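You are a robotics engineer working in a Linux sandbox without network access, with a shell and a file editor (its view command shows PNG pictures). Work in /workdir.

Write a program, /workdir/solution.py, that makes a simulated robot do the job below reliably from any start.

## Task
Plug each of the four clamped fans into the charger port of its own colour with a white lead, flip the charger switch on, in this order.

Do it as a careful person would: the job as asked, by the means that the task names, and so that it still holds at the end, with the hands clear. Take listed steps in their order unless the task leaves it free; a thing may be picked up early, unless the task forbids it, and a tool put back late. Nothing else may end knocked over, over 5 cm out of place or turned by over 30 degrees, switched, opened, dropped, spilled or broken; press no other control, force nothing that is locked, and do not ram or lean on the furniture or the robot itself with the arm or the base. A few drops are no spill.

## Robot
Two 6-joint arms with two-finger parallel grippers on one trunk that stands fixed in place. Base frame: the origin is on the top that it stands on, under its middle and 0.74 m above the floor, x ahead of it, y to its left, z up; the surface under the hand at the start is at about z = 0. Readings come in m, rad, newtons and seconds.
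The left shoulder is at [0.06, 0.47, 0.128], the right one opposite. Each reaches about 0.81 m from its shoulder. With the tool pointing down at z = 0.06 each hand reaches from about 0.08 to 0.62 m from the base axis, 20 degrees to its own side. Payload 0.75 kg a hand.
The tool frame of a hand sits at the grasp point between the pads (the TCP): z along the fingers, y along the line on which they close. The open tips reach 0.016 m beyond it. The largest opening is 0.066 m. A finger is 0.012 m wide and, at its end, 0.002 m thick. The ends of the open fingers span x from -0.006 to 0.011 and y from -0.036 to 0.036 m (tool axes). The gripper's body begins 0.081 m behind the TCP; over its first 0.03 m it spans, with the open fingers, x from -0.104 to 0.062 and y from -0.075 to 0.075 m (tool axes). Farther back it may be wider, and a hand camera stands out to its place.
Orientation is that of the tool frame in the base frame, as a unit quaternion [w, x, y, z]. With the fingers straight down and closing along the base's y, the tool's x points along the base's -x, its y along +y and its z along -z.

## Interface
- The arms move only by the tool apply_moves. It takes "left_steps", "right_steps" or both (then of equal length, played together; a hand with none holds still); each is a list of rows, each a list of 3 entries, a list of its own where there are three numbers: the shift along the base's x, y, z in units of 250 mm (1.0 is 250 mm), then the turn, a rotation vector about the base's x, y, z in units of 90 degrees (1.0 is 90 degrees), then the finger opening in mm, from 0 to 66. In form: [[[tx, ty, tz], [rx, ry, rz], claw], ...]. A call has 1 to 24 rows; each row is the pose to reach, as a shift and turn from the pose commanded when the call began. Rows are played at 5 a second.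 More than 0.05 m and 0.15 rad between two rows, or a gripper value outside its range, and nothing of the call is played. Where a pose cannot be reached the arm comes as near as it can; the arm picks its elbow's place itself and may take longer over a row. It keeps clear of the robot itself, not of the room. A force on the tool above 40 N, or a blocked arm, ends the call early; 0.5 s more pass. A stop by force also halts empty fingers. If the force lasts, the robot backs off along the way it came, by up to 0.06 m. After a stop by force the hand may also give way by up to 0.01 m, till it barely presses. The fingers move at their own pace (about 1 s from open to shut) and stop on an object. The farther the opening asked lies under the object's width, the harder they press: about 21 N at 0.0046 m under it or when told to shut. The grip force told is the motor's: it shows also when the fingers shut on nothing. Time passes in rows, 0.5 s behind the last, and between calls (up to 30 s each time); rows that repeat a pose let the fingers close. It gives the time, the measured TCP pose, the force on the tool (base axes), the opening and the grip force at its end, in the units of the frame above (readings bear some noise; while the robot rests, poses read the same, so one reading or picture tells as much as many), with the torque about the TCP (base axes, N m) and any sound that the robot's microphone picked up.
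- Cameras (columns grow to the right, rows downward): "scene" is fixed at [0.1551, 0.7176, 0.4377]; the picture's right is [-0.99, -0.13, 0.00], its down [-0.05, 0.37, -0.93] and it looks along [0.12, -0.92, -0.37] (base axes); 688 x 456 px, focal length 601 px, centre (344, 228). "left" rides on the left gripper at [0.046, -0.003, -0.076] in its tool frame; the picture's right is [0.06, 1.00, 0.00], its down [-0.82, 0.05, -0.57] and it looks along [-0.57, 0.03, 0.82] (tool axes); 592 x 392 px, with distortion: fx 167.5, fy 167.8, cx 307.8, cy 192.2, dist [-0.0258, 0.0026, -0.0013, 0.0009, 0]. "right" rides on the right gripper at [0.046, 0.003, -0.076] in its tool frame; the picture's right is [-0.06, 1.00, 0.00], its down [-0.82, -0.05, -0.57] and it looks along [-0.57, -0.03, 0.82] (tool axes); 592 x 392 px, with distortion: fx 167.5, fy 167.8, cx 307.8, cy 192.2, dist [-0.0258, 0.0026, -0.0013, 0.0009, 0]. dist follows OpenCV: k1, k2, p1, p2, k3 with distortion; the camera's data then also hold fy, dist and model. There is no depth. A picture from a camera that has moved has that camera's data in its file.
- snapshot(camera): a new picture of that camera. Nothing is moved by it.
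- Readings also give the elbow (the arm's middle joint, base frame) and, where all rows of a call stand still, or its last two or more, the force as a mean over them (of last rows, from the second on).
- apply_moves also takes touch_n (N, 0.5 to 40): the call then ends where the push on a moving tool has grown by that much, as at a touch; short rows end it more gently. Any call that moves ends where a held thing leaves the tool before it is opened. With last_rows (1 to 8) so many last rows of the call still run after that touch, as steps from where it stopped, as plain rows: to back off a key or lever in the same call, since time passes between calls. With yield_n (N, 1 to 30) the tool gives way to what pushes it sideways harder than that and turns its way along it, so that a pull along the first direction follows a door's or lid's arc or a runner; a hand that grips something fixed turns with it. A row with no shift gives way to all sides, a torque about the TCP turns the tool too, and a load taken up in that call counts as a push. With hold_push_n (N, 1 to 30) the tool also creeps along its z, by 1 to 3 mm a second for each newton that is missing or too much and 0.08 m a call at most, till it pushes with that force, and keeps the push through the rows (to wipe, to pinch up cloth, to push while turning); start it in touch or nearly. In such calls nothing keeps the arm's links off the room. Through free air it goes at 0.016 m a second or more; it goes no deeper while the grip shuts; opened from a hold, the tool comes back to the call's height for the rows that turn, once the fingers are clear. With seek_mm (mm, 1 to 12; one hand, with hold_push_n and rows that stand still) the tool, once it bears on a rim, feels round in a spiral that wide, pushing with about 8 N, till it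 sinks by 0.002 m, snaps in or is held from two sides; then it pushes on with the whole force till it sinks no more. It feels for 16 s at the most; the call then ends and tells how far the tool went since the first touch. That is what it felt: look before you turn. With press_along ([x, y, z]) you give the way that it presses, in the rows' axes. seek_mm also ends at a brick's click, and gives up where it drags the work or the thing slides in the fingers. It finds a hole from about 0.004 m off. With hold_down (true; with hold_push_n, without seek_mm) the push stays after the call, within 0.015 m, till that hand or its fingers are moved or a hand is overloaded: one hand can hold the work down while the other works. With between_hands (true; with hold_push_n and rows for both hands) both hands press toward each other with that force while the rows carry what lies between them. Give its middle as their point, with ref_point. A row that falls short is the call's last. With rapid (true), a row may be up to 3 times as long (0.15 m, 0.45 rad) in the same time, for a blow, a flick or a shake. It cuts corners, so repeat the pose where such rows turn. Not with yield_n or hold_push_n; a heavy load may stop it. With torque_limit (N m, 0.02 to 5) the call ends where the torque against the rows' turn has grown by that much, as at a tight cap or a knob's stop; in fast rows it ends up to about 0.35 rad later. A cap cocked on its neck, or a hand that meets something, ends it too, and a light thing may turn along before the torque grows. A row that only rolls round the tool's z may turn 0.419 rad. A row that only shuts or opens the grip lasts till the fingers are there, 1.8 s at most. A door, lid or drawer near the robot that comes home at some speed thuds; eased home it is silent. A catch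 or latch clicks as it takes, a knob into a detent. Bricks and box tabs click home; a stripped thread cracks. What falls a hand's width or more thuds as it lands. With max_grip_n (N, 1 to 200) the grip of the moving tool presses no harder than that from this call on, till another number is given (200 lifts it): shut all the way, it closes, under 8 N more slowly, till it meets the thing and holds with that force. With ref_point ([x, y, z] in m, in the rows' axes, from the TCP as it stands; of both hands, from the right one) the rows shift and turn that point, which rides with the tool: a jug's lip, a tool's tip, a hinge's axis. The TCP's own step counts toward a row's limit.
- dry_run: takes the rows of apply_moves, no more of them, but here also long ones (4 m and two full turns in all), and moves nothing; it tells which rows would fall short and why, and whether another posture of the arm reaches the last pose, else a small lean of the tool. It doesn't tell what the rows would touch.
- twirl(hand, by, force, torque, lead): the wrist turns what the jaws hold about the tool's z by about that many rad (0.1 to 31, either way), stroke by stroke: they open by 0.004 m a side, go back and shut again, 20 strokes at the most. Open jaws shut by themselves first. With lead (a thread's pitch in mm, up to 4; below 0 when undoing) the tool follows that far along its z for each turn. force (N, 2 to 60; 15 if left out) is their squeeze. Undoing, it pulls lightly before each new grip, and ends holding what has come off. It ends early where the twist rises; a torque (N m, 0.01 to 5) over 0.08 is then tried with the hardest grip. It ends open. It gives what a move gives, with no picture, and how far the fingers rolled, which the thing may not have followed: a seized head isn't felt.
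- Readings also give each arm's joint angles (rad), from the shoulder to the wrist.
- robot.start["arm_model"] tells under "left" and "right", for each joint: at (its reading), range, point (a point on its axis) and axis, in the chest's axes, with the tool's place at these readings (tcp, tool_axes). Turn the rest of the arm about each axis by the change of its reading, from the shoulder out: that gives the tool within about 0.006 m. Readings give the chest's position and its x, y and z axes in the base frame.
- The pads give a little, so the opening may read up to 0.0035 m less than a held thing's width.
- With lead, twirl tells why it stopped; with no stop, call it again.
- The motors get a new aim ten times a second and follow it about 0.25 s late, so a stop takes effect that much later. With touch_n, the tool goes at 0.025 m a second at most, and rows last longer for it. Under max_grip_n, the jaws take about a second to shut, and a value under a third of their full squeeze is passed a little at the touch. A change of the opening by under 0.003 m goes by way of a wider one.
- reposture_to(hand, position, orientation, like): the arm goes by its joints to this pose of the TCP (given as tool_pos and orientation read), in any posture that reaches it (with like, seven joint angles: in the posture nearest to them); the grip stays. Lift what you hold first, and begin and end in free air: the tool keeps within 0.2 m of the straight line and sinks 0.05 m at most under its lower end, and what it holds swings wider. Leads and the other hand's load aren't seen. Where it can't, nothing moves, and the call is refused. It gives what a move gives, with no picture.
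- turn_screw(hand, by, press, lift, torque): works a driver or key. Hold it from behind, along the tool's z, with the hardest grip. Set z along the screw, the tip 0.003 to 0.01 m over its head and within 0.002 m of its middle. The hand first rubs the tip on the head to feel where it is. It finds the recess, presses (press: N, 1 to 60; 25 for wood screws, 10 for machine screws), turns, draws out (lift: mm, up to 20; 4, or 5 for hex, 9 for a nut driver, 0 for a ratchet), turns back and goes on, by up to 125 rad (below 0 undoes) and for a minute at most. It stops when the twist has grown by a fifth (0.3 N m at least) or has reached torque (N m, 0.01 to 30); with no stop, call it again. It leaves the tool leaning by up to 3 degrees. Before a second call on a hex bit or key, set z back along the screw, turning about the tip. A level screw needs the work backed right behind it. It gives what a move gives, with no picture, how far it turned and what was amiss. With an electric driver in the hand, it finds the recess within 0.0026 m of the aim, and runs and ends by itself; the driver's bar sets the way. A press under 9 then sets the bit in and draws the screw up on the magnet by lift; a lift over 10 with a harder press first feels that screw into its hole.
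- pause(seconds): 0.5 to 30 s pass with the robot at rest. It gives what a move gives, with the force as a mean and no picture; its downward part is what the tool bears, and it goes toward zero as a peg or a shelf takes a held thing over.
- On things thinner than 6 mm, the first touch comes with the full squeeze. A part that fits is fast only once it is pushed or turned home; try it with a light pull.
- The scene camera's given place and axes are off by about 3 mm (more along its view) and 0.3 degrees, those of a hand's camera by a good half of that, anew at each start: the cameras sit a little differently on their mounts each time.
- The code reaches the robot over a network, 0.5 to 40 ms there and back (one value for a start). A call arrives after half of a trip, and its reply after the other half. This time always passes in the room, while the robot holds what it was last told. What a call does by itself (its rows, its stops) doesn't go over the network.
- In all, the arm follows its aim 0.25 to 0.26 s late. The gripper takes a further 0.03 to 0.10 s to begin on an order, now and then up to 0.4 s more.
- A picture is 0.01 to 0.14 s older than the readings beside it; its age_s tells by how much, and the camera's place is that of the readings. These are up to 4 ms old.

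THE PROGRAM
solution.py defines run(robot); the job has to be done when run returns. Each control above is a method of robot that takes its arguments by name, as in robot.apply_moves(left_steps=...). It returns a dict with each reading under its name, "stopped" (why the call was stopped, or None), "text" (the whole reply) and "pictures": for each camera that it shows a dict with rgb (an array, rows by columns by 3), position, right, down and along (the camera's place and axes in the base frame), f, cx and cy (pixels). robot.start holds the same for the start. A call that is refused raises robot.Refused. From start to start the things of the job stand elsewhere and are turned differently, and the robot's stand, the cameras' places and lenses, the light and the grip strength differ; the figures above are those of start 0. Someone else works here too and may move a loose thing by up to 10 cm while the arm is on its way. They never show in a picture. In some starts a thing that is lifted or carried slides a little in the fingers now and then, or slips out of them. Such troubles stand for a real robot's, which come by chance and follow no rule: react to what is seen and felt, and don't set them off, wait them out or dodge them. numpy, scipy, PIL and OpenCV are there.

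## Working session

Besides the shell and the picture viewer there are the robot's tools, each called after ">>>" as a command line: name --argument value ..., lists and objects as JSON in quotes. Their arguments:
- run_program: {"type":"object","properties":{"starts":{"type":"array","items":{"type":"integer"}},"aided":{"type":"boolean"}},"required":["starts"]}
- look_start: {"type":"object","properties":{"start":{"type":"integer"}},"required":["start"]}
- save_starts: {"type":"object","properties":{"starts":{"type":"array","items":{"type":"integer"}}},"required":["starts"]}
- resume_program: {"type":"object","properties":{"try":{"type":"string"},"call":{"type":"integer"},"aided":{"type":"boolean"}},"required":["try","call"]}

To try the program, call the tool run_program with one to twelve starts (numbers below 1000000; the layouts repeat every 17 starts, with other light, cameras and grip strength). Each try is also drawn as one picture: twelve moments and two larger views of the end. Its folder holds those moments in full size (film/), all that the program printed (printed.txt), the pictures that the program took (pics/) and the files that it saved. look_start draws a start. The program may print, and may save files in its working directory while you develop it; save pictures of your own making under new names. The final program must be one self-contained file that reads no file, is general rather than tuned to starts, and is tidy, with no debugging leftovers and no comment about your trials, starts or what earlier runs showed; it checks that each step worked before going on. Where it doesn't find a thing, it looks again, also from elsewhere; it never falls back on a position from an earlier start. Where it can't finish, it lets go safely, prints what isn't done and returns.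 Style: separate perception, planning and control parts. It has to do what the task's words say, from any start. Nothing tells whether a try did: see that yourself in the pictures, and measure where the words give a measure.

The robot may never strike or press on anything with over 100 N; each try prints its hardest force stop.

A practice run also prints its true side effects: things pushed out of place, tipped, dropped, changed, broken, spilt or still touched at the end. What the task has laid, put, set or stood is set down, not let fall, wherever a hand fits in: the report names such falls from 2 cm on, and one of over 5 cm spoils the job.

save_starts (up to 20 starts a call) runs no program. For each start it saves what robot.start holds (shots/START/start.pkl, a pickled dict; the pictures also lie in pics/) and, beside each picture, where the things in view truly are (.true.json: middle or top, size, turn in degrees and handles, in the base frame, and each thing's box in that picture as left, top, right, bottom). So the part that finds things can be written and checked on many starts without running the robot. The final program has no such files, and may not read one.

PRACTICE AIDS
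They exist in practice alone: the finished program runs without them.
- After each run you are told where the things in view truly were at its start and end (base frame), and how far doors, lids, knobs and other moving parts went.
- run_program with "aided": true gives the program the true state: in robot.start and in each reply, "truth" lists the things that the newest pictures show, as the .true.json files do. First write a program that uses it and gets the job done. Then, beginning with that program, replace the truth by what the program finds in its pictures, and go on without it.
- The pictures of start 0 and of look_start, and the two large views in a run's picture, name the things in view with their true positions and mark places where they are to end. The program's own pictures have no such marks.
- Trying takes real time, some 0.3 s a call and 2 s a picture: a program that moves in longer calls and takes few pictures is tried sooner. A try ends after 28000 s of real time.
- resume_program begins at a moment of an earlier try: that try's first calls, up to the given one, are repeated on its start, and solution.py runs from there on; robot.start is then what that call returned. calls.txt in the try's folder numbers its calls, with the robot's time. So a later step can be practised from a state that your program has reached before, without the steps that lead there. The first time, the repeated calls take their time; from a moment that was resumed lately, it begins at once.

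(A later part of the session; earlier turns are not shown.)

```bash
cd /workdir; cat src/40_table.py src/60_eyes.py
```

```text
# ======================================================================================
# Perception: the leads on the table
# ======================================================================================

def unhidden(picture, points):
    """Whether points show in a hand camera's picture, behind the fingers or between them."""
    eye = carry(inverse(picture.hand), picture.pose[:3, 3])
    rays = carry(inverse(picture.hand), points) - eye
    at_tips = eye + rays * (FINGER_TIP_REAR[2] * MM - eye[2]) / np.maximum(rays[..., 2:], 1e-6)
    between = (np.abs(at_tips[..., 1]) < picture.opening / 2 - 2 * MM) & (at_tips[..., 0] > -0.12)
    return picture.inside(points, 2) & (between | (at_tips[..., 0] > 9 * MM))


class TableMap:
    """The table seen from above, each cell taken from the picture that shows it best."""

    CELL, HEIGHT = 1.25 * MM, 4 * MM

    def __init__(self, pictures, low, high):
        self.pictures, self.low = pictures, np.array(low)
        xs, ys = (np.arange(a, b, self.CELL) for a, b in zip(low, high))
        self.points = np.stack(np.meshgrid(xs, ys, [self.HEIGHT], indexing="ij"), -1)[:, :, 0]
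        coarseness = np.array([self.coarseness(picture, self.points) for picture in pictures])
        self.source, self.seen = coarseness.argmin(0), coarseness.min(0) < 1.0
        pale = np.zeros(self.seen.shape, np.float32)
        for k, picture in enumerate(pictures):
            pale = np.where(self.source == k, picture.sample(picture.pale, self.points, cv2.INTER_LINEAR), pale)
        self.pale = pale * self.seen

    @staticmethod
    def coarseness(picture, points):
        rays = picture.pose[:3, 3] - points
        distance = np.linalg.norm(rays, axis=-1)
        return np.where(unhidden(picture, points), picture.depth(points) * (distance / rays[..., 2]) ** 1.5, 9.0)

    def at(self, points, unseen=0.0):
        """The paleness at points given by x and y."""
        cells = np.moveaxis((points[..., :2] - self.low) / self.CELL, -1, 0)
        layer = np.where(self.seen, self.pale, unseen)
        return ndimage.map_coordinates(layer, cells, order=1, cval=unseen)

    def best_pictures(self, point, count):
        ranked = sorted(self.pictures, key=lambda picture: self.coarseness(picture, point))
        return [picture for picture in ranked[:count] if self.coarseness(picture, point) < 1.0]

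    def lumps(self):
        """Places of white things that are too thick to be cable."""
        disc = cv2.getStructuringElement(cv2.MORPH_ELLIPSE, (7, 7))
        thick = cv2.GaussianBlur(cv2.morphologyEx(self.pale, cv2.MORPH_OPEN, disc), (0, 0), 4.0)
        peaks = (thick == cv2.dilate(thick, np.ones((9, 9)))) & (thick > 0.42)
        return [self.points[i, j] for i, j in np.argwhere(peaks)]


@dataclass(eq=False)
class Plug:
    kind: PlugKind
    pose: np.ndarray
    quality: float

    @property
    def at(self):
        return self.pose[:3, 3]

    @property
    def tail(self):
        return carry(self.pose, (-(PLUG_HALF_LENGTH + SLEEVE_LENGTH) * MM, 0, 0))


def plug_stencil():
    """Points (plug's frame) and weights: white on the body and the cable, dark round them."""
    points, weights = [], []
    for xs, ys, weight in ((np.arange(-11, 12, 2), (-5, -2, 2, 5), 2.0), (np.arange(-33, -14, 2), (0,), 0.7),
                           (np.arange(-12, 13, 3), (-13, 13), -0.8), (np.arange(-26, -17, 2), (-7, 7), -0.6),
                           ((15, 17), (-3, 0, 3), 0.3), ((26, 29, 32), (-3, 0, 3), -0.5)):
        cells = [(x * MM, y * MM, 0) for x in xs for y in ys]
        points += cells
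        weights += [weight / len(cells)] * len(cells)
    return np.array(points), np.array(weights) / 3.0


LYING = np.array([4 * MM, 4 * MM, 0.7 * MM, 0.05, 0.03, 0.15])


def level(placed, kind):
    """The pose of a plug that lies flat on the table at this place."""
    return on_table(placed[0, 3], placed[1, 3], heading_of(placed), kind.half_height * MM)


def fit_lying_plug(picture, kind, placed, slack):
    """Fit a plug that lies on the table, within about `slack` of where it is expected."""
    flat = level(placed, kind)
    reach = np.clip(slack / picture.pixel_size(flat[:3, 3]), 2.5, 9.0)
    fits = [fit_pose([picture], lying_shape(kind), flat, LYING, reach, flat @ shift(x=along * slack))
            for along in (0.0, -0.8, 0.8)]
    return best_fit(fits)


def find_plugs(table, keep):
    """The loose plugs on a table map; `keep` says at which places one can lie."""
    stencil, weights = plug_stencil()
    headings = np.radians(np.arange(0, 360, 7.5))
    turned = np.array([carry(on_table(0, 0, heading), stencil) for heading in headings])
    nearby = np.array([(x * MM, y * MM, 0) for x in range(-8, 9, 2) for y in range(-8, 9, 2)])
    plugs = []
    for lump in filter(keep, table.lumps()):
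        scores = table.at(lump + nearby[:, None, None] + turned[None], 0.3) @ weights
        first = scores.max(0).argmax()
        if scores.max() < 0.55:
            continue
        pictures, options = table.best_pictures(lump, 2), []
        for way, kind in product((first, (first + len(headings) // 2) % len(headings)), (WIDE, NARROW)):
            place = lump + nearby[scores[:, way].argmax()]
            fits = [fit_lying_plug(pictures[0], kind, on_table(*place[:2], headings[way]), 3.5 * MM)]
            fits += [fit_pose([other], lying_shape(kind), fits[0].pose, LYING / 3, 3.0) for other in pictures[1:]]
            share = np.average([fit.share for fit in fits], weights=(2, 1)[:len(fits)])
            options.append(Plug(kind, fits[0].pose, 0.6 * share + 0.4 * scores[:, way].max()))
        plugs.append(max(options, key=lambda plug: plug.quality))
    kept = []
    for plug in sorted(plugs, key=lambda plug: -plug.quality):
        if plug.quality > 0.6 and all(np.linalg.norm(plug.at - other.at) > 12 * MM for other in kept):
            kept.append(plug)
    return kept


# The likeliest ways of a cable: how long they are so far, their costs, last headings and points.
Trails = namedtuple("Trails", "length costs headings points")


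def follow_cable(table, plug, length):
    """Follow the cable from a plug by a beam search; give the trails after each step."""
    step, width = 4 * MM, 900
    bends = np.radians([-21, -14, -8, -3, 0, 3, 8, 14, 21])
    places, headings = plug.tail[None, :2], np.array([heading_of(plug.pose) + np.pi])
    costs, last_bends, points = np.zeros(1), np.zeros(1), places[:, None]
    for count in range(1, int(length / step)):
        parents = np.repeat(np.arange(len(costs)), len(bends))
        bend = np.tile(bends, len(costs))
        headings = headings[parents] + bend
        way = np.c_[np.cos(headings), np.sin(headings)]
        places = places[parents] + step * way
        dark = 1 - (table.at(places, 0.45) + table.at(places - step / 2 * way, 0.45)) / 2
        costs = costs[parents] + dark ** 2 + 1.5 * bend ** 2 + 1.5 * (bend - last_bends[parents]) ** 2
        cells = np.c_[np.round(places / (2 * MM)), np.round(wrap(headings) / 0.12)].astype(int) @ (1000003, 1009, 1)
        order = np.argsort(costs)
        chosen = order[np.sort(np.unique(cells[order], return_index=True)[1])][:width]
        places, headings, costs, last_bends = places[chosen], headings[chosen], costs[chosen], bend[chosen]
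        points = np.concatenate([points[parents[chosen]], places[:, None]], axis=1)
        yield Trails(count * step, costs, headings, points)


def joining_costs(table, start, ends):
    """For each of some plugs, the cost of the best way to it that is about as long as a cable."""
    best = np.full(len(ends), np.inf)
    for trails in follow_cable(table, start, 1.15 * CABLE_LENGTH * MM):
        for k, end in enumerate(ends):
            total = (trails.costs + (np.linalg.norm(trails.points[:, -1] - end.tail[:2], axis=1) / (3 * MM)) ** 2
                     + (wrap(trails.headings - heading_of(end.pose)) / 0.4) ** 2
                     + ((trails.length / MM - CABLE_LENGTH) / 8) ** 2)
            best[k] = min(best[k], total.min())
    return best


def cable_pieces(table, plug):
    """(distance along the cable, piece) for the pieces of a plug's cable that show well."""
    *_, trails = follow_cable(table, plug, 0.2)
    points = trails.points[0]
    for k in range(2, len(points) - 6, 3):
        way = points[k - 2] - points[k + 2]
        placed = on_table(*points[k], np.arctan2(way[1], way[0]))
        for picture in table.best_pictures(placed[:3, 3], 1):
            fit = fit_lying_plug(picture, CABLE, placed, 2.5 * MM)
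            if fit.share > 0.6:
                yield trails.length * k / (len(points) - 1), Plug(CABLE, level(fit.pose, CABLE), fit.share)


def occupancy(pictures, points):
    """From 0 to 1: whether points are white in all of the pictures that show them."""
    flat = points.reshape(1, -1, 3)
    views = np.array([np.where(unhidden(picture, flat), picture.sample(picture.pale, flat, cv2.INTER_LINEAR), 2.0)
                      for picture in pictures]).min(0)
    return np.where(views > 1.5, 0.0, views).reshape(points.shape[:-1])


@dataclass(eq=False)
class Lead:
    """What is known of a lead: where each end was last seen, its loose plugs as the newest
    look showed them, and the ends that are in the sockets of its colour."""

    places: dict
    plugs: dict
    seated: set
    colour: str = None
    failures: int = 0
    shifts: int = 0

    def loose(self):
        return [kind for kind in KINDS if kind not in self.seated]


def share_out(leads, plugs, table):
    """Tell which plug belongs to which lead, by the cables and by where the plugs were before."""
    narrow, wide = ([plug for plug in plugs if plug.kind is kind] for kind in KINDS)
    joined = {(start, end): cost for start in narrow if wide
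              for end, cost in zip(wide, joining_costs(table, start, wide))}

    def doubt(lead, ends):
        cost = 0.0 if lead.seated else min(joined.get((ends[NARROW], ends[WIDE]), np.inf), 40.0)
        for kind in lead.loose():
            if ends[kind] is None:
                cost += 12.0
            elif kind in lead.places:
                moved = np.linalg.norm(ends[kind].at - lead.places[kind])
                cost += 6.0 * min(moved / 0.02, 1.0) + 20.0 * moved
                cost += 100.0 * any(np.linalg.norm(ends[kind].at - lead.places[other]) > (CABLE_LENGTH + 35) * MM
                                    for other in lead.seated)
        return cost

    def ways(kind, found):
        takers = [lead for lead in leads if kind in lead.loose()]
        padded = found + [None] * max(len(takers) - len(found), 1)
        return [dict(zip(takers, chosen)) for chosen in dict.fromkeys(permutations(padded, len(takers)))]

    best = min(product(ways(NARROW, narrow), ways(WIDE, wide)), key=lambda choice: sum(
        doubt(lead, {kind: given.get(lead) for kind, given in zip(KINDS, choice)}) for lead in leads))
    for lead in leads:
        lead.plugs = {kind: given[lead] for kind, given in zip(KINDS, best) if given.get(lead)}
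        lead.places.update({kind: plug.at for kind, plug in lead.plugs.items()})


# ======================================================================================
# Perception: the hand cameras
# ======================================================================================

class Eyes:
    """Takes the hand cameras' pictures and keeps the calibration up to date with them."""

    def __init__(self, robot, calibration):
        self.robot, self.calibration = robot, calibration
        self.gains, self.nominal = {}, {}
        for side in SIDES:
            data = robot.start["pictures"][side]
            self.gains[side] = white_balance(data["rgb"])
            tool = calibration.kinematics[side].forward(read_joints(robot.start, side, calibration.kinematics[side]))
            self.nominal[side] = inverse(tool) @ Picture(data, self.gains[side]).read_pose
            calibration.mounts[side] = self.nominal[side]

    def take(self, arm):
        picture = Picture(self.robot.snapshot(camera=arm.side)["pictures"][arm.side], self.gains[arm.side])
        picture.side, picture.opening = arm.side, arm.width
        picture.joints = arm.kinematics.solve(picture.read_pose @ inverse(self.nominal[arm.side]), arm.joints)[0]
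        arm.joints = picture.joints
        self.calibration.place(picture)
        return picture

    def look(self, arm, reach=4.0):
        picture = self.take(arm)
        picture.agreed = self.calibration.learn(picture, reach)
        return picture

    def search(self, arm):
        """A picture in which the charger and the fans are first sought by their colours."""
        picture = self.take(arm)
        picture.sightings = spot_rig(picture, self.calibration)
        picture.agreed = self.calibration.learn(picture, 9.0, picture.sightings) if picture.sightings else 0
        return picture

    def measure_mount(self, side, pictures):
        self.calibration.remount(side, camera_mount(pictures, self.nominal[side]))

    def read_table(self, pictures, leads):
        """Make a map of the table and find the leads' loose plugs on it."""
        charger = self.calibration.thing("charger")
        table = TableMap(pictures, charger[:2, 3] - (0.38, 0.48), charger[:2, 3] + (0.03, 0.46))
        seats = [self.calibration.seat(lead.colour, kind) for lead in leads for kind in lead.seated]

        def loose_at(place):
            picture = table.best_pictures(place, 1)[0]
            return carry(inverse(charger), place)[0] < -8 * MM and all(
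                np.linalg.norm(picture.on_plane(picture.project(place), seat[2, 3])[0] - seat[:3, 3]) > 9 * MM for seat in seats)

        share_out(leads, find_plugs(table, loose_at), table)
        return table

    def held_plug(self, arm, kind, held):
        """The held plug's pose in the hand, from a new picture and from how it sat before."""
        picture = self.look(arm)
        shape, expected = bladeless_shape(kind), picture.hand @ held
        fit = fit_pose([picture], shape, expected, (2 * MM, 0.3 * MM, 0.4 * MM, 0.01, 0.08, 0.012), 3.0)
        note(" held", round(fit.share, 2), (untwist(inverse(expected) @ fit.pose) * 1000)[[0, 2, 4]].round(1), picture.good)
        if fit.share < 0.7:
            spread = (5 * MM, 0.5 * MM, 1.5 * MM, 0.02, 0.25, 0.03)
            slid = best_fit(fit_pose([picture], shape, expected, spread, 4.0, expected @ twist((along * MM, 0, 0, 0, pitch, 0)))
                            for along, pitch in product((-8, -4, 0, 4, 8), (-0.25, 0.0, 0.25)))
            note(" slid", round(slid.share, 2), (untwist(inverse(expected) @ slid.pose) * 1000).round(1))
            fit = slid if slid.share > fit.share + 0.1 else fit
        if fit.share < 0.45:
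            raise Trouble(f"the {kind.name} doesn't show between the fingers as it should")
        return inverse(picture.hand) @ fit.pose

    def shows_seated(self, pictures, colour, kind):
        """Whether the nearest of these pictures shows a plug that is home in its socket."""
        seat = self.calibration.seat(colour, kind)
        pictures = [picture for picture in pictures if unhidden(picture, seat[:3, 3])]
        if not pictures:
            return False
        picture = min(pictures, key=lambda picture: np.linalg.norm(picture.pose[:3, 3] - seat[:3, 3]))
        fit = fit_pose([picture], bladeless_shape(kind), seat, (4 * MM, 1 * MM, 0.5 * MM, 0.03, 0.04, 0.08), 3.5)
        note(" seat", colour, kind.name, round(fit.share, 2), (untwist(inverse(seat) @ fit.pose) * 1000).round(1))
        return fit.share > 0.5 and (inverse(seat) @ fit.pose)[0, 3] > -3.5 * MM
```

```bash
cd /workdir; cat src/65_plan.py
```

```text
# ======================================================================================
# Planning
# ======================================================================================

OUTWARD = {"left": 1, "right": -1}
FINGER_END = np.array([2.9, 0.0, 16.85]) * MM
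HOVER = 55 * MM
CARRY_HEIGHT = 53 * MM

# How a plug is taken: by which hand, its lean, where along the body the fingers close (mm),
# how far their tips stay over the table (mm), and how far each stands off before closing (mm).
Grip = namedtuple("Grip", "side lean along clear room")

# The next thing to do for one end of a lead: take its plug to its socket, or else take the plug
# or a piece of its cable to a place on the table.
Step = namedtuple("Step", "lead kind colour taken grip place")


def cost_of(option):
    return option[0]


def hold_of(kind, grip):
    """The hand's pose in the frame of the plug that it holds."""
    leaned = hand_pose((0, 0, 0), 0.0, grip.lean)
    lowest = min(carry(leaned, np.array([FINGER_TIP_REAR, FINGER_TIP_FRONT]) * MM)[:, 2])
    return shift(grip.along * MM - carry(leaned, FINGER_END)[0], 0, (grip.clear - kind.half_height) * MM - lowest) @ leaned


def hand_points(opening):
    """Points on the outline of the fingers and of the gripper's body, in the tool frame."""
    half = opening / 2
    levels = [(17, -2, 8, half + 2), (-25, -17, 17, half + 20), (-81, -40, 30, half + 45), (-82, -104, 62, 75),
              (-111, -104, 62, 75)]
    corners = np.array([[(x, side * y, z) for x in np.linspace(front, rear, 3) for side in (-1, -0.4, 0.4, 1)]
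                        for z, front, rear, y in levels])
    return np.linspace(corners[:-1], corners[1:], 8).reshape(-1, 3) * MM


class Planner:
    """Chooses views, grips and the order of the work."""

    LEANS = np.radians([12, 20, 4, 28, 35])

    def __init__(self, calibration, leads):
        self.calibration, self.leads = calibration, leads
        self.rest = {side: hand_pose((0.2, 0.36 * sign, 0.28)) for side, sign in OUTWARD.items()}
        self.rest_joints = {side: calibration.kinematics[side].solve(self.rest[side], calibration.kinematics[side].zero)[0]
                            for side in SIDES}

    def strain(self, side, *hands, least_bend=0.75):
        """How awkward these hand poses are for an arm: 0 if easy, infinite if out of reach."""
        joints, worst = self.rest_joints[side], 0.0
        limits = self.calibration.kinematics[side].limits
        for hand in hands:
            joints, reached = self.calibration.joints(side, hand, joints)
            margin = np.minimum(joints - limits[:, 0], limits[:, 1] - joints).min()
            if not reached or margin < 0.1 or joints[2] < least_bend or joints[4] < 0.2:
                return np.inf
            worst = max(worst, 3 * (0.9 - joints[2]), 4 * (0.45 - joints[4]))
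        return worst

    def view(self, hands, sides=SIDES):
        """The first of these hand poses that an arm reaches well, and that arm."""
        for hand in hands:
            strains = {side: self.strain(side, hand, least_bend=0.5) for side in sides}
            side = min(sides, key=lambda side: (strains[side], np.linalg.norm(hand[:3, 3] - self.rest[side][:3, 3])))
            if np.isfinite(strains[side]):
                return side, hand
        return None

    @staticmethod
    def first_views(side):
        """Views of the far part of the table, for a hand that has not seen the charger yet."""
        return [hand_pose((x, OUTWARD[side] * y, z), 0.0, np.radians(35))
                for x, y, z in ((0.32, 0.15, 0.22), (0.27, 0.05, 0.26), (0.3, 0.3, 0.25), (0.38, 0.2, 0.25))]

    def rig_views(self, offsets, sides):
        """Views of the sockets, each hand's so far to its own side of the charger's middle."""
        charger = self.calibration.thing("charger")
        views = (self.view((charger @ hand_pose((-0.09, OUTWARD[side] * (y + aside), 0.15), 0.0, np.radians(35))
                            for aside in (0.0, 0.04, 0.08, 0.12)), (side,)) for y, side in product(offsets, sides))
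        return [view for view in views if view]

    def close_views(self, place):
        """Views of a place on the charger or a fan from close by, first from straight behind it."""
        views = (self.view(place @ on_table(0, 0, heading) @ hand_pose((-0.02, 0, 0.06), 0.0, lean)
                           for lean in (0.45, 0.6, 0.75)) for heading in (0.0, 0.5, -0.5))
        return [view for view in views if view]

    def pressing(self, place, corner):
        """An arm and the pose in which a corner of its fingertips touches a place from above."""
        hands = (hand_pose((0, 0, 0), heading, lean) for lean, heading in product((0.45, 0.6), (0.0, 0.5, -0.5)))
        found = self.view(place @ shift(*-carry(hand, corner)) @ hand for hand in hands)
        if found is None:
            raise Trouble("neither arm reaches the switch")
        return found

    def table_views(self, around=None, aside=0.0):
        """Views from above of the table before the charger; only near some places, if given."""
        charger, views = self.calibration.thing("charger"), []
        for column, y in enumerate(np.array([-0.26, 0.0, 0.26]) + aside):
            if around is None or any(abs(carry(inverse(charger), place)[1] - y) < 0.2 for place in around):
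                for x in (-0.065, -0.225)[::1 if column % 2 else -1]:
                    views.append(self.view(charger @ hand_pose((x - back, y, z), 0.0, lean) for z, back, lean in (
                        (0.2, 0.0, 0.0), (0.19, 0.0, 0.1), (0.17, 0.01, 0.15), (0.15, 0.03, 0.25))))
        return [view for view in views if view]

    def blocks(self):
        """What the hand has to keep out of: (pose, low corner, high corner), sizes in mm."""
        blocks = [(self.calibration.thing("charger"), (0, -CHARGER_HALF_WIDTH, -9), (100, CHARGER_HALF_WIDTH, 67))]
        for colour in COLOURS:
            blocks += [(self.calibration.thing(colour), (0, -FAN_HALF_WIDTH, -9), (45, FAN_HALF_WIDTH, FAN_HANDLE_TOP)),
                       (self.calibration.thing(colour), (12, -PLATE_HALF_WIDTH, -9), (45, PLATE_HALF_WIDTH, 6)),
                       (self.calibration.thing(colour), (40, -PLATE_HALF_WIDTH, -9), (200, PLATE_HALF_WIDTH, 85))]
        for lead in self.leads:
            blocks += [(self.calibration.socket(lead.colour, kind), (-35, -kind.half_width, -60), (0, kind.half_width, 5))
                       for kind in lead.seated]
        return blocks

    def collides(self, points, margin=2.0):
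        for placed, low, high in self.blocks():
            local = carry(inverse(placed), points) / MM
            if ((local > np.array(low) - margin) & (local < np.array(high) + margin)).all(-1).any():
                return True
        return False

    @staticmethod
    def clutter(plug, grip, pictures):
        """From 0 to 1: how surely a fingertip would come down on a cable or on another plug."""
        xs = grip.along + np.arange(-6, 6.1, 3)
        ys = plug.kind.half_width + np.arange(2.2, grip.room + 3, 1.5)
        zs = np.r_[[2.0] if grip.clear < 4 else [], np.arange(8.0, 52.0, 3.0)]
        grid = np.stack(np.meshgrid(xs, np.r_[-ys, ys], zs, indexing="ij"), -1) * MM
        taken = occupancy(pictures, carry(on_table(*plug.at[:2], heading_of(plug.pose)), grid))
        return float(np.sort(taken.max(2).ravel())[-3:].mean())

    def grips(self, plug, pictures, goals=(), sides=SIDES):
        """(cost, grip) for the ways of taking a plug on to these plug poses, best first."""
        lying, found = level(plug.pose, plug.kind), []
        places = {}
        alongs, clears = ((-3,), (0.4,)) if plug.kind is CABLE else ((-3, -7, 1), (1.3, 4.4))
        for along, clear, room in product(alongs, clears, (4.5, 3.0)):
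            clutter = self.clutter(plug, Grip(None, 0, along, clear, room), pictures)
            places[along, clear, room] = (np.interp(clutter, (0.25, 0.55, 0.8), (0.0, 2.5, 12.0))
                                          + 0.1 * abs(along + 3) + 0.8 * (clear > 4) + 0.3 * (room < 4))
        for side, lean in product(sides, self.LEANS):
            hold = hold_of(plug.kind, Grip(side, lean, -3, 1.3, 4.5))
            strain = self.strain(side, shift(z=HOVER) @ lying @ hold, lying @ hold, *(goal @ hold for goal in goals))
            for place in sorted(places, key=places.get) if np.isfinite(strain) else ():
                grip = Grip(side, lean, *place)
                outline = hand_points(2 * (plug.kind.half_width + grip.room))
                if not self.collides(carry(lying @ hold_of(plug.kind, grip), outline)):
                    found.append((places[place] + strain + 1.5 * abs(lean - self.LEANS[0]), grip))
                    break
        return sorted(found, key=cost_of)

    def way(self, start, goal, kind):
        """Poses through which a held plug goes to a goal, clear of the sockets and their cables."""
        if kind is CABLE:
            return [shift(z=0.008) @ start, goal]
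        charger = self.calibration.thing("charger")
        start, goal = inverse(charger) @ start, inverse(charger) @ goal
        back = min(-0.03 - carry(start, plug_tip(kind))[0], 0.0)
        stops = [shift(z=0.004) @ start, shift(back, 0, 0.008) @ start, shift(back, 0, CARRY_HEIGHT - start[2, 3]) @ start]
        over = shift(z=CARRY_HEIGHT - goal[2, 3]) @ goal
        if abs(goal[1, 3] - start[1, 3]) > 0.04:
            stops += [shift(x=min(-0.085 - end[0, 3], 0.0)) @ end for end in (stops[-1], over)]
        return [charger @ stop for stop in (*stops, over, goal)]

    def way_in(self, colour, kind):
        seat = self.calibration.seat(colour, kind)
        return shift(z=CARRY_HEIGHT - seat[2, 3]) @ seat @ shift(x=-0.04), seat @ shift(x=0.008)

    @staticmethod
    def way_down(place):
        return shift(z=HOVER) @ place, place

    @staticmethod
    def litter(placed, pictures):
        """From 0 to 1: how much lies or hangs beside a place where a plug is to lie."""
        ys = np.arange(6, 21, 2)
        grid = np.stack(np.meshgrid(np.arange(-20, 21, 4), np.r_[-ys, ys], np.arange(3, 45, 4), indexing="ij"), -1) * MM
        taken = occupancy(pictures, carry(on_table(*placed[:2, 3], heading_of(placed)), grid))
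        return float(np.sort(taken.max(2).ravel())[-10:].mean())

    def free_places(self, lead, kind, table):
        """(cost, pose) for places on the table where this end of a lead could be laid, best first."""
        charger, found = self.calibration.thing("charger"), []
        patch = np.array([(x, y, 0) for x in range(-24, 25, 3) for y in range(-20, 21, 3)]) * MM
        other = lead.places[other_end(kind)]
        for x, y, heading in product(np.arange(-0.2, -0.06, 0.02), np.arange(-0.3, 0.31, 0.02), np.radians([-30, 0, 30])):
            placed = charger @ on_table(x, y, heading, kind.half_height * MM)
            behind = carry(placed, (-0.06, 0, 0))
            if np.linalg.norm(behind - other) < (CABLE_LENGTH - 90) * MM:
                clutter = table.at(carry(placed, patch), 0.3).mean()
                found.append((30 * clutter + 6 * np.linalg.norm(placed[:3, 3] - lead.places[kind]) + 0.3 * abs(heading), placed))
        return sorted(found, key=cost_of)

    def hand_over(self, lead, kind, colour, table, least):
        """(cost, step) for laying a plug where the arm that serves its socket can take it.

        Only steps that cost less than `least` are sought.
        """
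        plug, step = lead.plugs[kind], None
        grips = self.grips(plug, table.pictures)
        if not grips:
            return least, step
        holds = [(side, hold_of(kind, Grip(side, lean, -3, 1.3, 4.5))) for side, lean in product(SIDES, self.LEANS[:4])]
        holds = [(side, hold) for side, hold in holds
                 if np.isfinite(self.strain(side, *(goal @ hold for goal in self.way_in(colour, kind))))]
        for cost, place in self.free_places(lead, kind, table):
            cost += grips[0][0]
            if cost > least:
                break
            cost += 4 * self.litter(place, table.pictures)
            if cost < least:
                cost += 2 * min((self.strain(side, shift(z=HOVER) @ place @ hold) for side, hold in holds), default=np.inf)
            for more, grip in grips:
                more -= grips[0][0]
                if cost + more < least:
                    more += self.strain(grip.side, *(goal @ hold_of(kind, grip) for goal in self.way_down(place)))
                if cost + more < least:
                    least, step = cost + more, Step(lead, kind, colour, plug, grip, place)
        return least, step

    def pulls(self, lead, kind, table):
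        """(cost, piece of cable, place) for ways of dragging a plug on to free table, best first."""
        charger, plug, found = self.calibration.thing("charger"), lead.plugs[kind], []
        for distance, piece in cable_pieces(table, plug):
            length = distance + (PLUG_HALF_LENGTH + SLEEVE_LENGTH) * MM
            for aside, far in product((0.0, -0.5, 0.5, -1.0, 1.0), (0.04, 0.06, 0.08, 0.11)):
                place = shift(*carry(on_table(0, 0, heading_of(piece.pose) + aside), (-far, 0, 0))) @ piece.pose
                spare = (CABLE_LENGTH - 40) * MM - distance - np.linalg.norm(place[:3, 3] - lead.places[other_end(kind)])
                toward = plug.at - place[:3, 3]
                if (lead.seated and spare < 0) or np.linalg.norm(toward) < length + 0.025:
                    continue
                landed = on_table(*(place[:3, 3] + length * unit(toward))[:2], np.arctan2(toward[1], toward[0]))
                local = inverse(charger) @ landed
                if -0.25 < local[0, 3] < -0.04:
                    passed = max(self.litter(shift(*part * (piece.at - place[:3, 3])) @ place, table.pictures) for part in (0.0, 0.5))
                    found.append((6 * self.litter(landed, table.pictures) + 1.5 * passed + 8 * (distance + far)
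                                  + 0.6 * abs(aside) + heading_of(local) ** 2, piece, place))
        return sorted(found, key=cost_of)

    def drag_free(self, lead, kind, colour, table, least):
        """(cost, step) for dragging a plug by its cable from where it can't be taken."""
        step = None
        for cost, piece, place in self.pulls(lead, kind, table)[:40]:
            if cost > least:
                break
            turn = on_table(0, 0, np.pi * (piece.pose[0, 0] < 0))
            piece, place = Plug(CABLE, piece.pose @ turn, piece.quality), place @ turn
            for more, grip in self.grips(piece, table.pictures, self.way_down(place))[:1]:
                if cost + more < least:
                    least, step = cost + more, Step(lead, kind, colour, piece, grip, place)
        note(" pull", round(least, 1))
        return least, step

    def colours(self):
        """A colour for each lead: the loose leads, from right to left, get the free fans in that order."""
        across = inverse(self.calibration.thing("charger"))
        loose = [lead for lead in self.leads if not lead.seated and lead.places]
        loose.sort(key=lambda lead: carry(across, list(lead.places.values()))[:, 1].mean())
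        given = {lead: lead.colour for lead in self.leads if lead.seated}
        free = sorted(set(COLOURS) - set(given.values()), key=lambda colour: (across @ self.calibration.thing(colour))[1, 3])
        return {**given, **dict(zip(loose, free))}

    def hindrance(self, colour, kinds, plug):
        """How much plugs in these sockets of a colour, and their cable, would cover a loose plug."""
        cost = 0.0
        for kind in kinds:
            x, y, _ = carry(inverse(self.calibration.socket(colour, kind)), plug.at)
            cost += np.clip((0.04 - abs(y)) / 0.015, 0, 1) * np.interp(x, (-0.09, -0.06, -0.045), (0, 1, 4))
        if len(kinds) == 2:
            ends = np.array([self.calibration.socket(colour, kind) @ (-0.033, 0, 0, 1) for kind in KINDS])[:, :3]
            half = (ends[0] - ends[1]) / 2
            depth = np.sqrt(max(2 * (0.95 * CABLE_LENGTH * MM / np.pi) ** 2 - half @ half, 1e-4))
            angles = np.linspace(0, np.pi, 40)[:, None]
            loop = ends.mean(0) + np.cos(angles) * half - np.sin(angles) * depth * self.calibration.thing(colour)[:3, 0]
            cost += 1.5 * np.clip(1.4 - np.linalg.norm((loop - plug.at)[:, :2], axis=1).min() / 0.025, 0, 1)
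            cost += 0.4 * (cv2.pointPolygonTest(loop[:, :2].astype(np.float32), tuple(plug.at[:2]), False) > 0)
        return cost

    def order_costs(self, colours):
        """For each lead, the least hindrance to the others if it is done first."""
        leads = [lead for lead in colours if lead.loose()]
        covers = {(first, later): sum(self.hindrance(colours[first], KINDS, plug) for plug in later.plugs.values())
                  for first, later in permutations(leads, 2)}
        costs = {}
        for order in permutations(leads):
            cost = sum(covers[first, later] for k, first in enumerate(order) for later in order[k + 1:])
            costs[order[0]] = min(cost, costs.get(order[0], np.inf))
        return costs

    def plug_step(self, lead, kind, colour, table):
        """(cost, step) for taking a plug straight to its socket."""
        for cost, grip in self.grips(lead.plugs[kind], table.pictures, self.way_in(colour, kind)):
            return cost, Step(lead, kind, colour, lead.plugs[kind], grip, None)
        return np.inf, None

    def best_step(self, lead, kind, colour, table):
        """(cost, step) for the best way of getting on with a loose plug."""
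        least, best = self.plug_step(lead, kind, colour, table)
        for plan, detour in ((self.hand_over, 1.5), (self.drag_free, 2.0)):
            detour += 2.0 * lead.shifts + 2.5 * (best is not None and best.place is not None)
            if least > detour + 1.0:
                cost, step = plan(lead, kind, colour, table, min(least - detour, 25.0))
                least, best = (cost + detour, step) if step else (least, best)
        return least, best

    def next_step(self, table):
        """The best step of all, or None."""
        colours, options, best = self.colours(), [], (np.inf, None)
        for lead, cost in self.order_costs(colours).items():
            cost += 1.5 * lead.failures - 6.0 * len(lead.seated) + 5.0 * (len(lead.plugs) < len(lead.loose()))
            for kind, plug in lead.plugs.items():
                own = sum(self.hindrance(colours[lead], (kind,), other) for other in lead.plugs.values() if other is not plug)
                options.append((cost + own + 0.7 * (kind is WIDE), lead, kind))
        for cost, lead, kind in sorted(options, key=cost_of):
            if cost < best[0]:
                more, step = self.best_step(lead, kind, colours[lead], table)
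                best = min(best, (cost + more, step), key=cost_of)
        return best[1]

    def is_easy(self, step, table):
        return step.taken.kind is not CABLE and self.clutter(step.taken, step.grip, table.pictures) < 0.45
```

```bash
cd /workdir; cat src/70_arm.py
```

```text
# ======================================================================================
# Control: one arm
# ======================================================================================

def heard(reply, sound):
    return any(line.startswith("heard") and sound in line for line in reply["text"].splitlines())


class Play:
    """Each joint rests off its command by a sag, less half its play in the way it last moved."""

    HALF = np.array([2.2, 17.0, 9.0, 3.5, 4.5, 3.0]) * 1e-3

    def __init__(self):
        self.values = np.c_[[0, 0, 0.02, 0, -0.01, 0], self.HALF]
        self.covariance = np.array([np.diag([0.01, 0.2 * half]) ** 2 for half in self.HALF])

    def offsets(self, ways):
        return self.values[:, 0] - ways * self.values[:, 1]

    def learn(self, ways, offsets, travel):
        for joint, way in enumerate(ways):
            drift = np.array([0.1 * travel + 0.001, 0.12 * self.HALF[joint] * min(travel / 0.2, 1.0)])
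            covariance = self.covariance[joint] + np.diag(drift ** 2)
            if way:
                row = np.array([1.0, -way])
                gain = covariance @ row / (row @ covariance @ row + 6e-4 ** 2)
                self.values[joint] += gain * (offsets[joint] - row @ self.values[joint])
                covariance -= np.outer(gain, row @ covariance)
            self.covariance[joint] = covariance
        self.values[:, 1] = np.clip(self.values[:, 1], 0.6 * self.HALF, 1.5 * self.HALF)


class Arm:
    """Moves one hand to true poses, making up for the arm's errors and the play in its joints."""

    STEP, TURN, ROWS = 0.045, 0.14, 24

    def __init__(self, robot, side, calibration):
        self.robot, self.side, self.calibration = robot, side, calibration
        self.kinematics = calibration.kinematics[side]
        self.play = Play()
        self.opening = 66.0
        self.heard_pop = False
        self.read(robot.start)
        self.aim = self.joints.copy()

    def read(self, reply):
        self.joints = read_joints(reply, self.side, self.kinematics)
        self.force = np.array(reply[f"{self.side}_contact_force"])
        self.width = reply[f"{self.side}_width"]
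        self.heard_pop |= heard(reply, "pop")

    @property
    def hand(self):
        return self.calibration.hand(self.side, self.joints)

    def path(self, targets, step):
        """Joint angles along straight lines through the targets."""
        here, path = self.hand, [self.joints]
        for target in targets:
            way = gap(target, here)
            count = int(max(np.linalg.norm(way[:3]) / step, np.linalg.norm(way[3:]) / (0.9 * self.TURN))) + 1
            for part in np.arange(1, count + 1) / count:
                between = pose(rotation(part * way[3:]) @ here[:3, :3], here[:3, 3] + part * way[:3])
                joints, reached = self.calibration.joints(self.side, between, path[-1])
                if not reached:
                    raise Trouble(f"the {self.side} arm can't reach {between[:3, 3].round(2)}")
                path.append(joints)
            here = target
        return path[1:]

    def move(self, *targets, step=0.035, **options):
        return self.follow(self.path(targets, step), **options)

    def travel(self, target, **options):
        """A move through free air; by the joints where the straight line is out of reach."""
        try:
            path = self.path([target], 0.04)
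        except Trouble:
            joints, reached = self.calibration.joints(self.side, target, self.joints)
            if not reached:
                raise
            path = np.linspace(self.joints, joints, 12)[1:]
        reply = self.follow(path, **options)
        if reply["stopped"]:
            raise Trouble(f"the {self.side} arm was stopped: {reply['stopped']}")

    def lift(self, height, back=0.0, step=0.015):
        """Lift the hand; by the shoulder alone where the straight way is out of reach."""
        try:
            path = self.path([shift(-back, 0, height) @ self.hand], step)
        except Trouble:
            turn = np.eye(6)[1] * height / self.kinematics.jacobian(self.joints)[0][2, 1]
            path = np.linspace(self.joints, self.joints + turn, 5)[1:]
        self.follow(path)

    def rise(self):
        """Lift the fingertips over the plugs, the cables and the charger."""
        low = carry(self.hand, FINGER_END)[2]
        if low < HOVER - 0.01:
            self.lift(HOVER + 0.005 - low)
        elif low < 0.09:
            self.lift(0.02, back=0.015)

    def follow(self, path, opening=None, learn=True, **options):
        """Go through these joint angles. Give the reply of the last call."""
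        self.opening = self.opening if opening is None else opening
        start, here, aim, ways, aims = self.joints, self.joints, self.aim, np.zeros(6), []
        for joints in path:
            moving = np.abs(joints - here) > 3e-4
            ways = np.where(moving, np.sign(joints - here), ways)
            if not aims:
                aims.append(np.where(moving, here - self.play.offsets(ways), aim))
            here = np.where(moving, joints, here)
            aim = np.where(moving, joints - self.play.offsets(ways), aim)
            aims.append(aim)
        reply = self.command(aims + [aim], **options)
        if learn and not reply["stopped"]:
            self.play.learn(ways, self.joints - self.aim, np.abs(self.joints - start).max())
        return reply

    def command(self, aims, **options):
        """Send these joint aims as they are, in as many calls as that takes."""
        rows = [self.aim]
        for aim in aims:
            way = gap(self.kinematics.forward(aim), self.kinematics.forward(rows[-1]))
            count = int(max(np.linalg.norm(way[:3]) / self.STEP, np.linalg.norm(way[3:]) / self.TURN)) + 1
            rows += list(np.linspace(rows[-1], aim, count + 1)[1:])
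        for first in range(1, len(rows), self.ROWS):
            begin, batch = self.kinematics.forward(self.aim), rows[first:first + self.ROWS]
            ways = [gap(self.kinematics.forward(aim), begin) for aim in batch]
            steps = [[(way[:3] / 0.25).tolist(), (way[3:] / (np.pi / 2)).tolist(), float(self.opening)]
                     for way in ways]
            reply = self.robot.apply_moves(**{f"{self.side}_steps": steps}, **options)
            self.read(reply)
            self.aim = batch[-1]
            if reply["stopped"] or np.abs(self.joints - self.aim).max() > 0.12:
                self.aim, self.play = self.joints.copy(), Play()
                break
        return reply

    def nudge(self, target, point=(0.0, 0.0, 0.0)):
        """A short move that puts a point of the hand right; the wrist stays if it is nearly so."""
        joints, reached = self.calibration.joints(self.side, target, self.joints)
        if not reached:
            raise Trouble(f"the {self.side} arm can't reach {target[:3, 3].round(2)}")
        wanted = carry(self.kinematics.forward(joints), point)
        joints[3:] = np.where(np.abs(joints - self.joints)[3:] < 0.008, self.joints[3:], joints[3:])
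        jacobian, tool = self.kinematics.jacobian(joints)
        slopes = jacobian[:3, :3] + np.cross(jacobian[3:, :3].T, tool[:3, :3] @ point).T
        joints[:3] += np.linalg.solve(slopes.T @ slopes + 1e-5 * np.eye(3), slopes.T @ (wanted - carry(tool, point)))
        count = int(np.linalg.norm(wanted - carry(self.kinematics.forward(self.joints), point)) / 0.008) + 1
        return self.follow(np.linspace(self.joints, joints, count + 1)[1:])

    def miss(self, target, point=(0.0, 0.0, 0.0)):
        return carry(target, point) - carry(self.hand, point)

    def settle(self, target, point, sideways, upward):
        """Nudge till a point of the hand is within so many mm of its place. Give whether it is."""
        for _ in range(4):
            self.nudge(target, point)
            miss = self.miss(target, point) / MM
            if abs(miss @ target[:3, 1]) < sideways and abs(miss[2]) < upward and np.linalg.norm(miss) < upward + 2:
                return True
        return False

    def set_fingers(self, opening, **options):
        self.opening = opening
        return self.command([self.aim], **options)

    def let_go(self):
        """Stop pushing, open the fingers a little and lift them off."""
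        if self.opening == 0:
            self.command([self.joints - self.play.offsets(np.zeros(6))] * 2)
            self.set_fingers(max(self.width / MM, 12.0) + 9.0)
        self.lift(0.03, step=0.008)


@dataclass
class Hold:
    """A plug in a hand: its pose there, and the place on the table that it was taken from."""

    arm: Arm
    kind: PlugKind
    pose: np.ndarray
    origin: np.ndarray

    @property
    def plug(self):
        return self.arm.hand @ self.pose

    @property
    def tip(self):
        """The plug's tip in the tool frame."""
        return carry(self.pose, plug_tip(self.kind))

    def hand_for(self, plug):
        return plug @ inverse(self.pose)

    def firm(self):
        """Whether the fingers stand as far apart as the plug, less their give, is wide."""
        give = 2 * self.kind.half_width - self.arm.width / MM
        return self.arm.opening == 0 and (-0.5 < give < 3.3 if self.kind is CABLE else 0.3 < give < 2.3)


def between_fingers(held):
    """A plug's pose in the hand once the shutting fingers have centred and squared it."""
    along, across = unit(held[:3, 0] * (1, 0, 1)), np.array([0.0, np.sign(held[1, 1]), 0.0])
    return pose(np.c_[along, across, np.cross(along, across)], held[:3, 3] * (1, 0, 1))
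```

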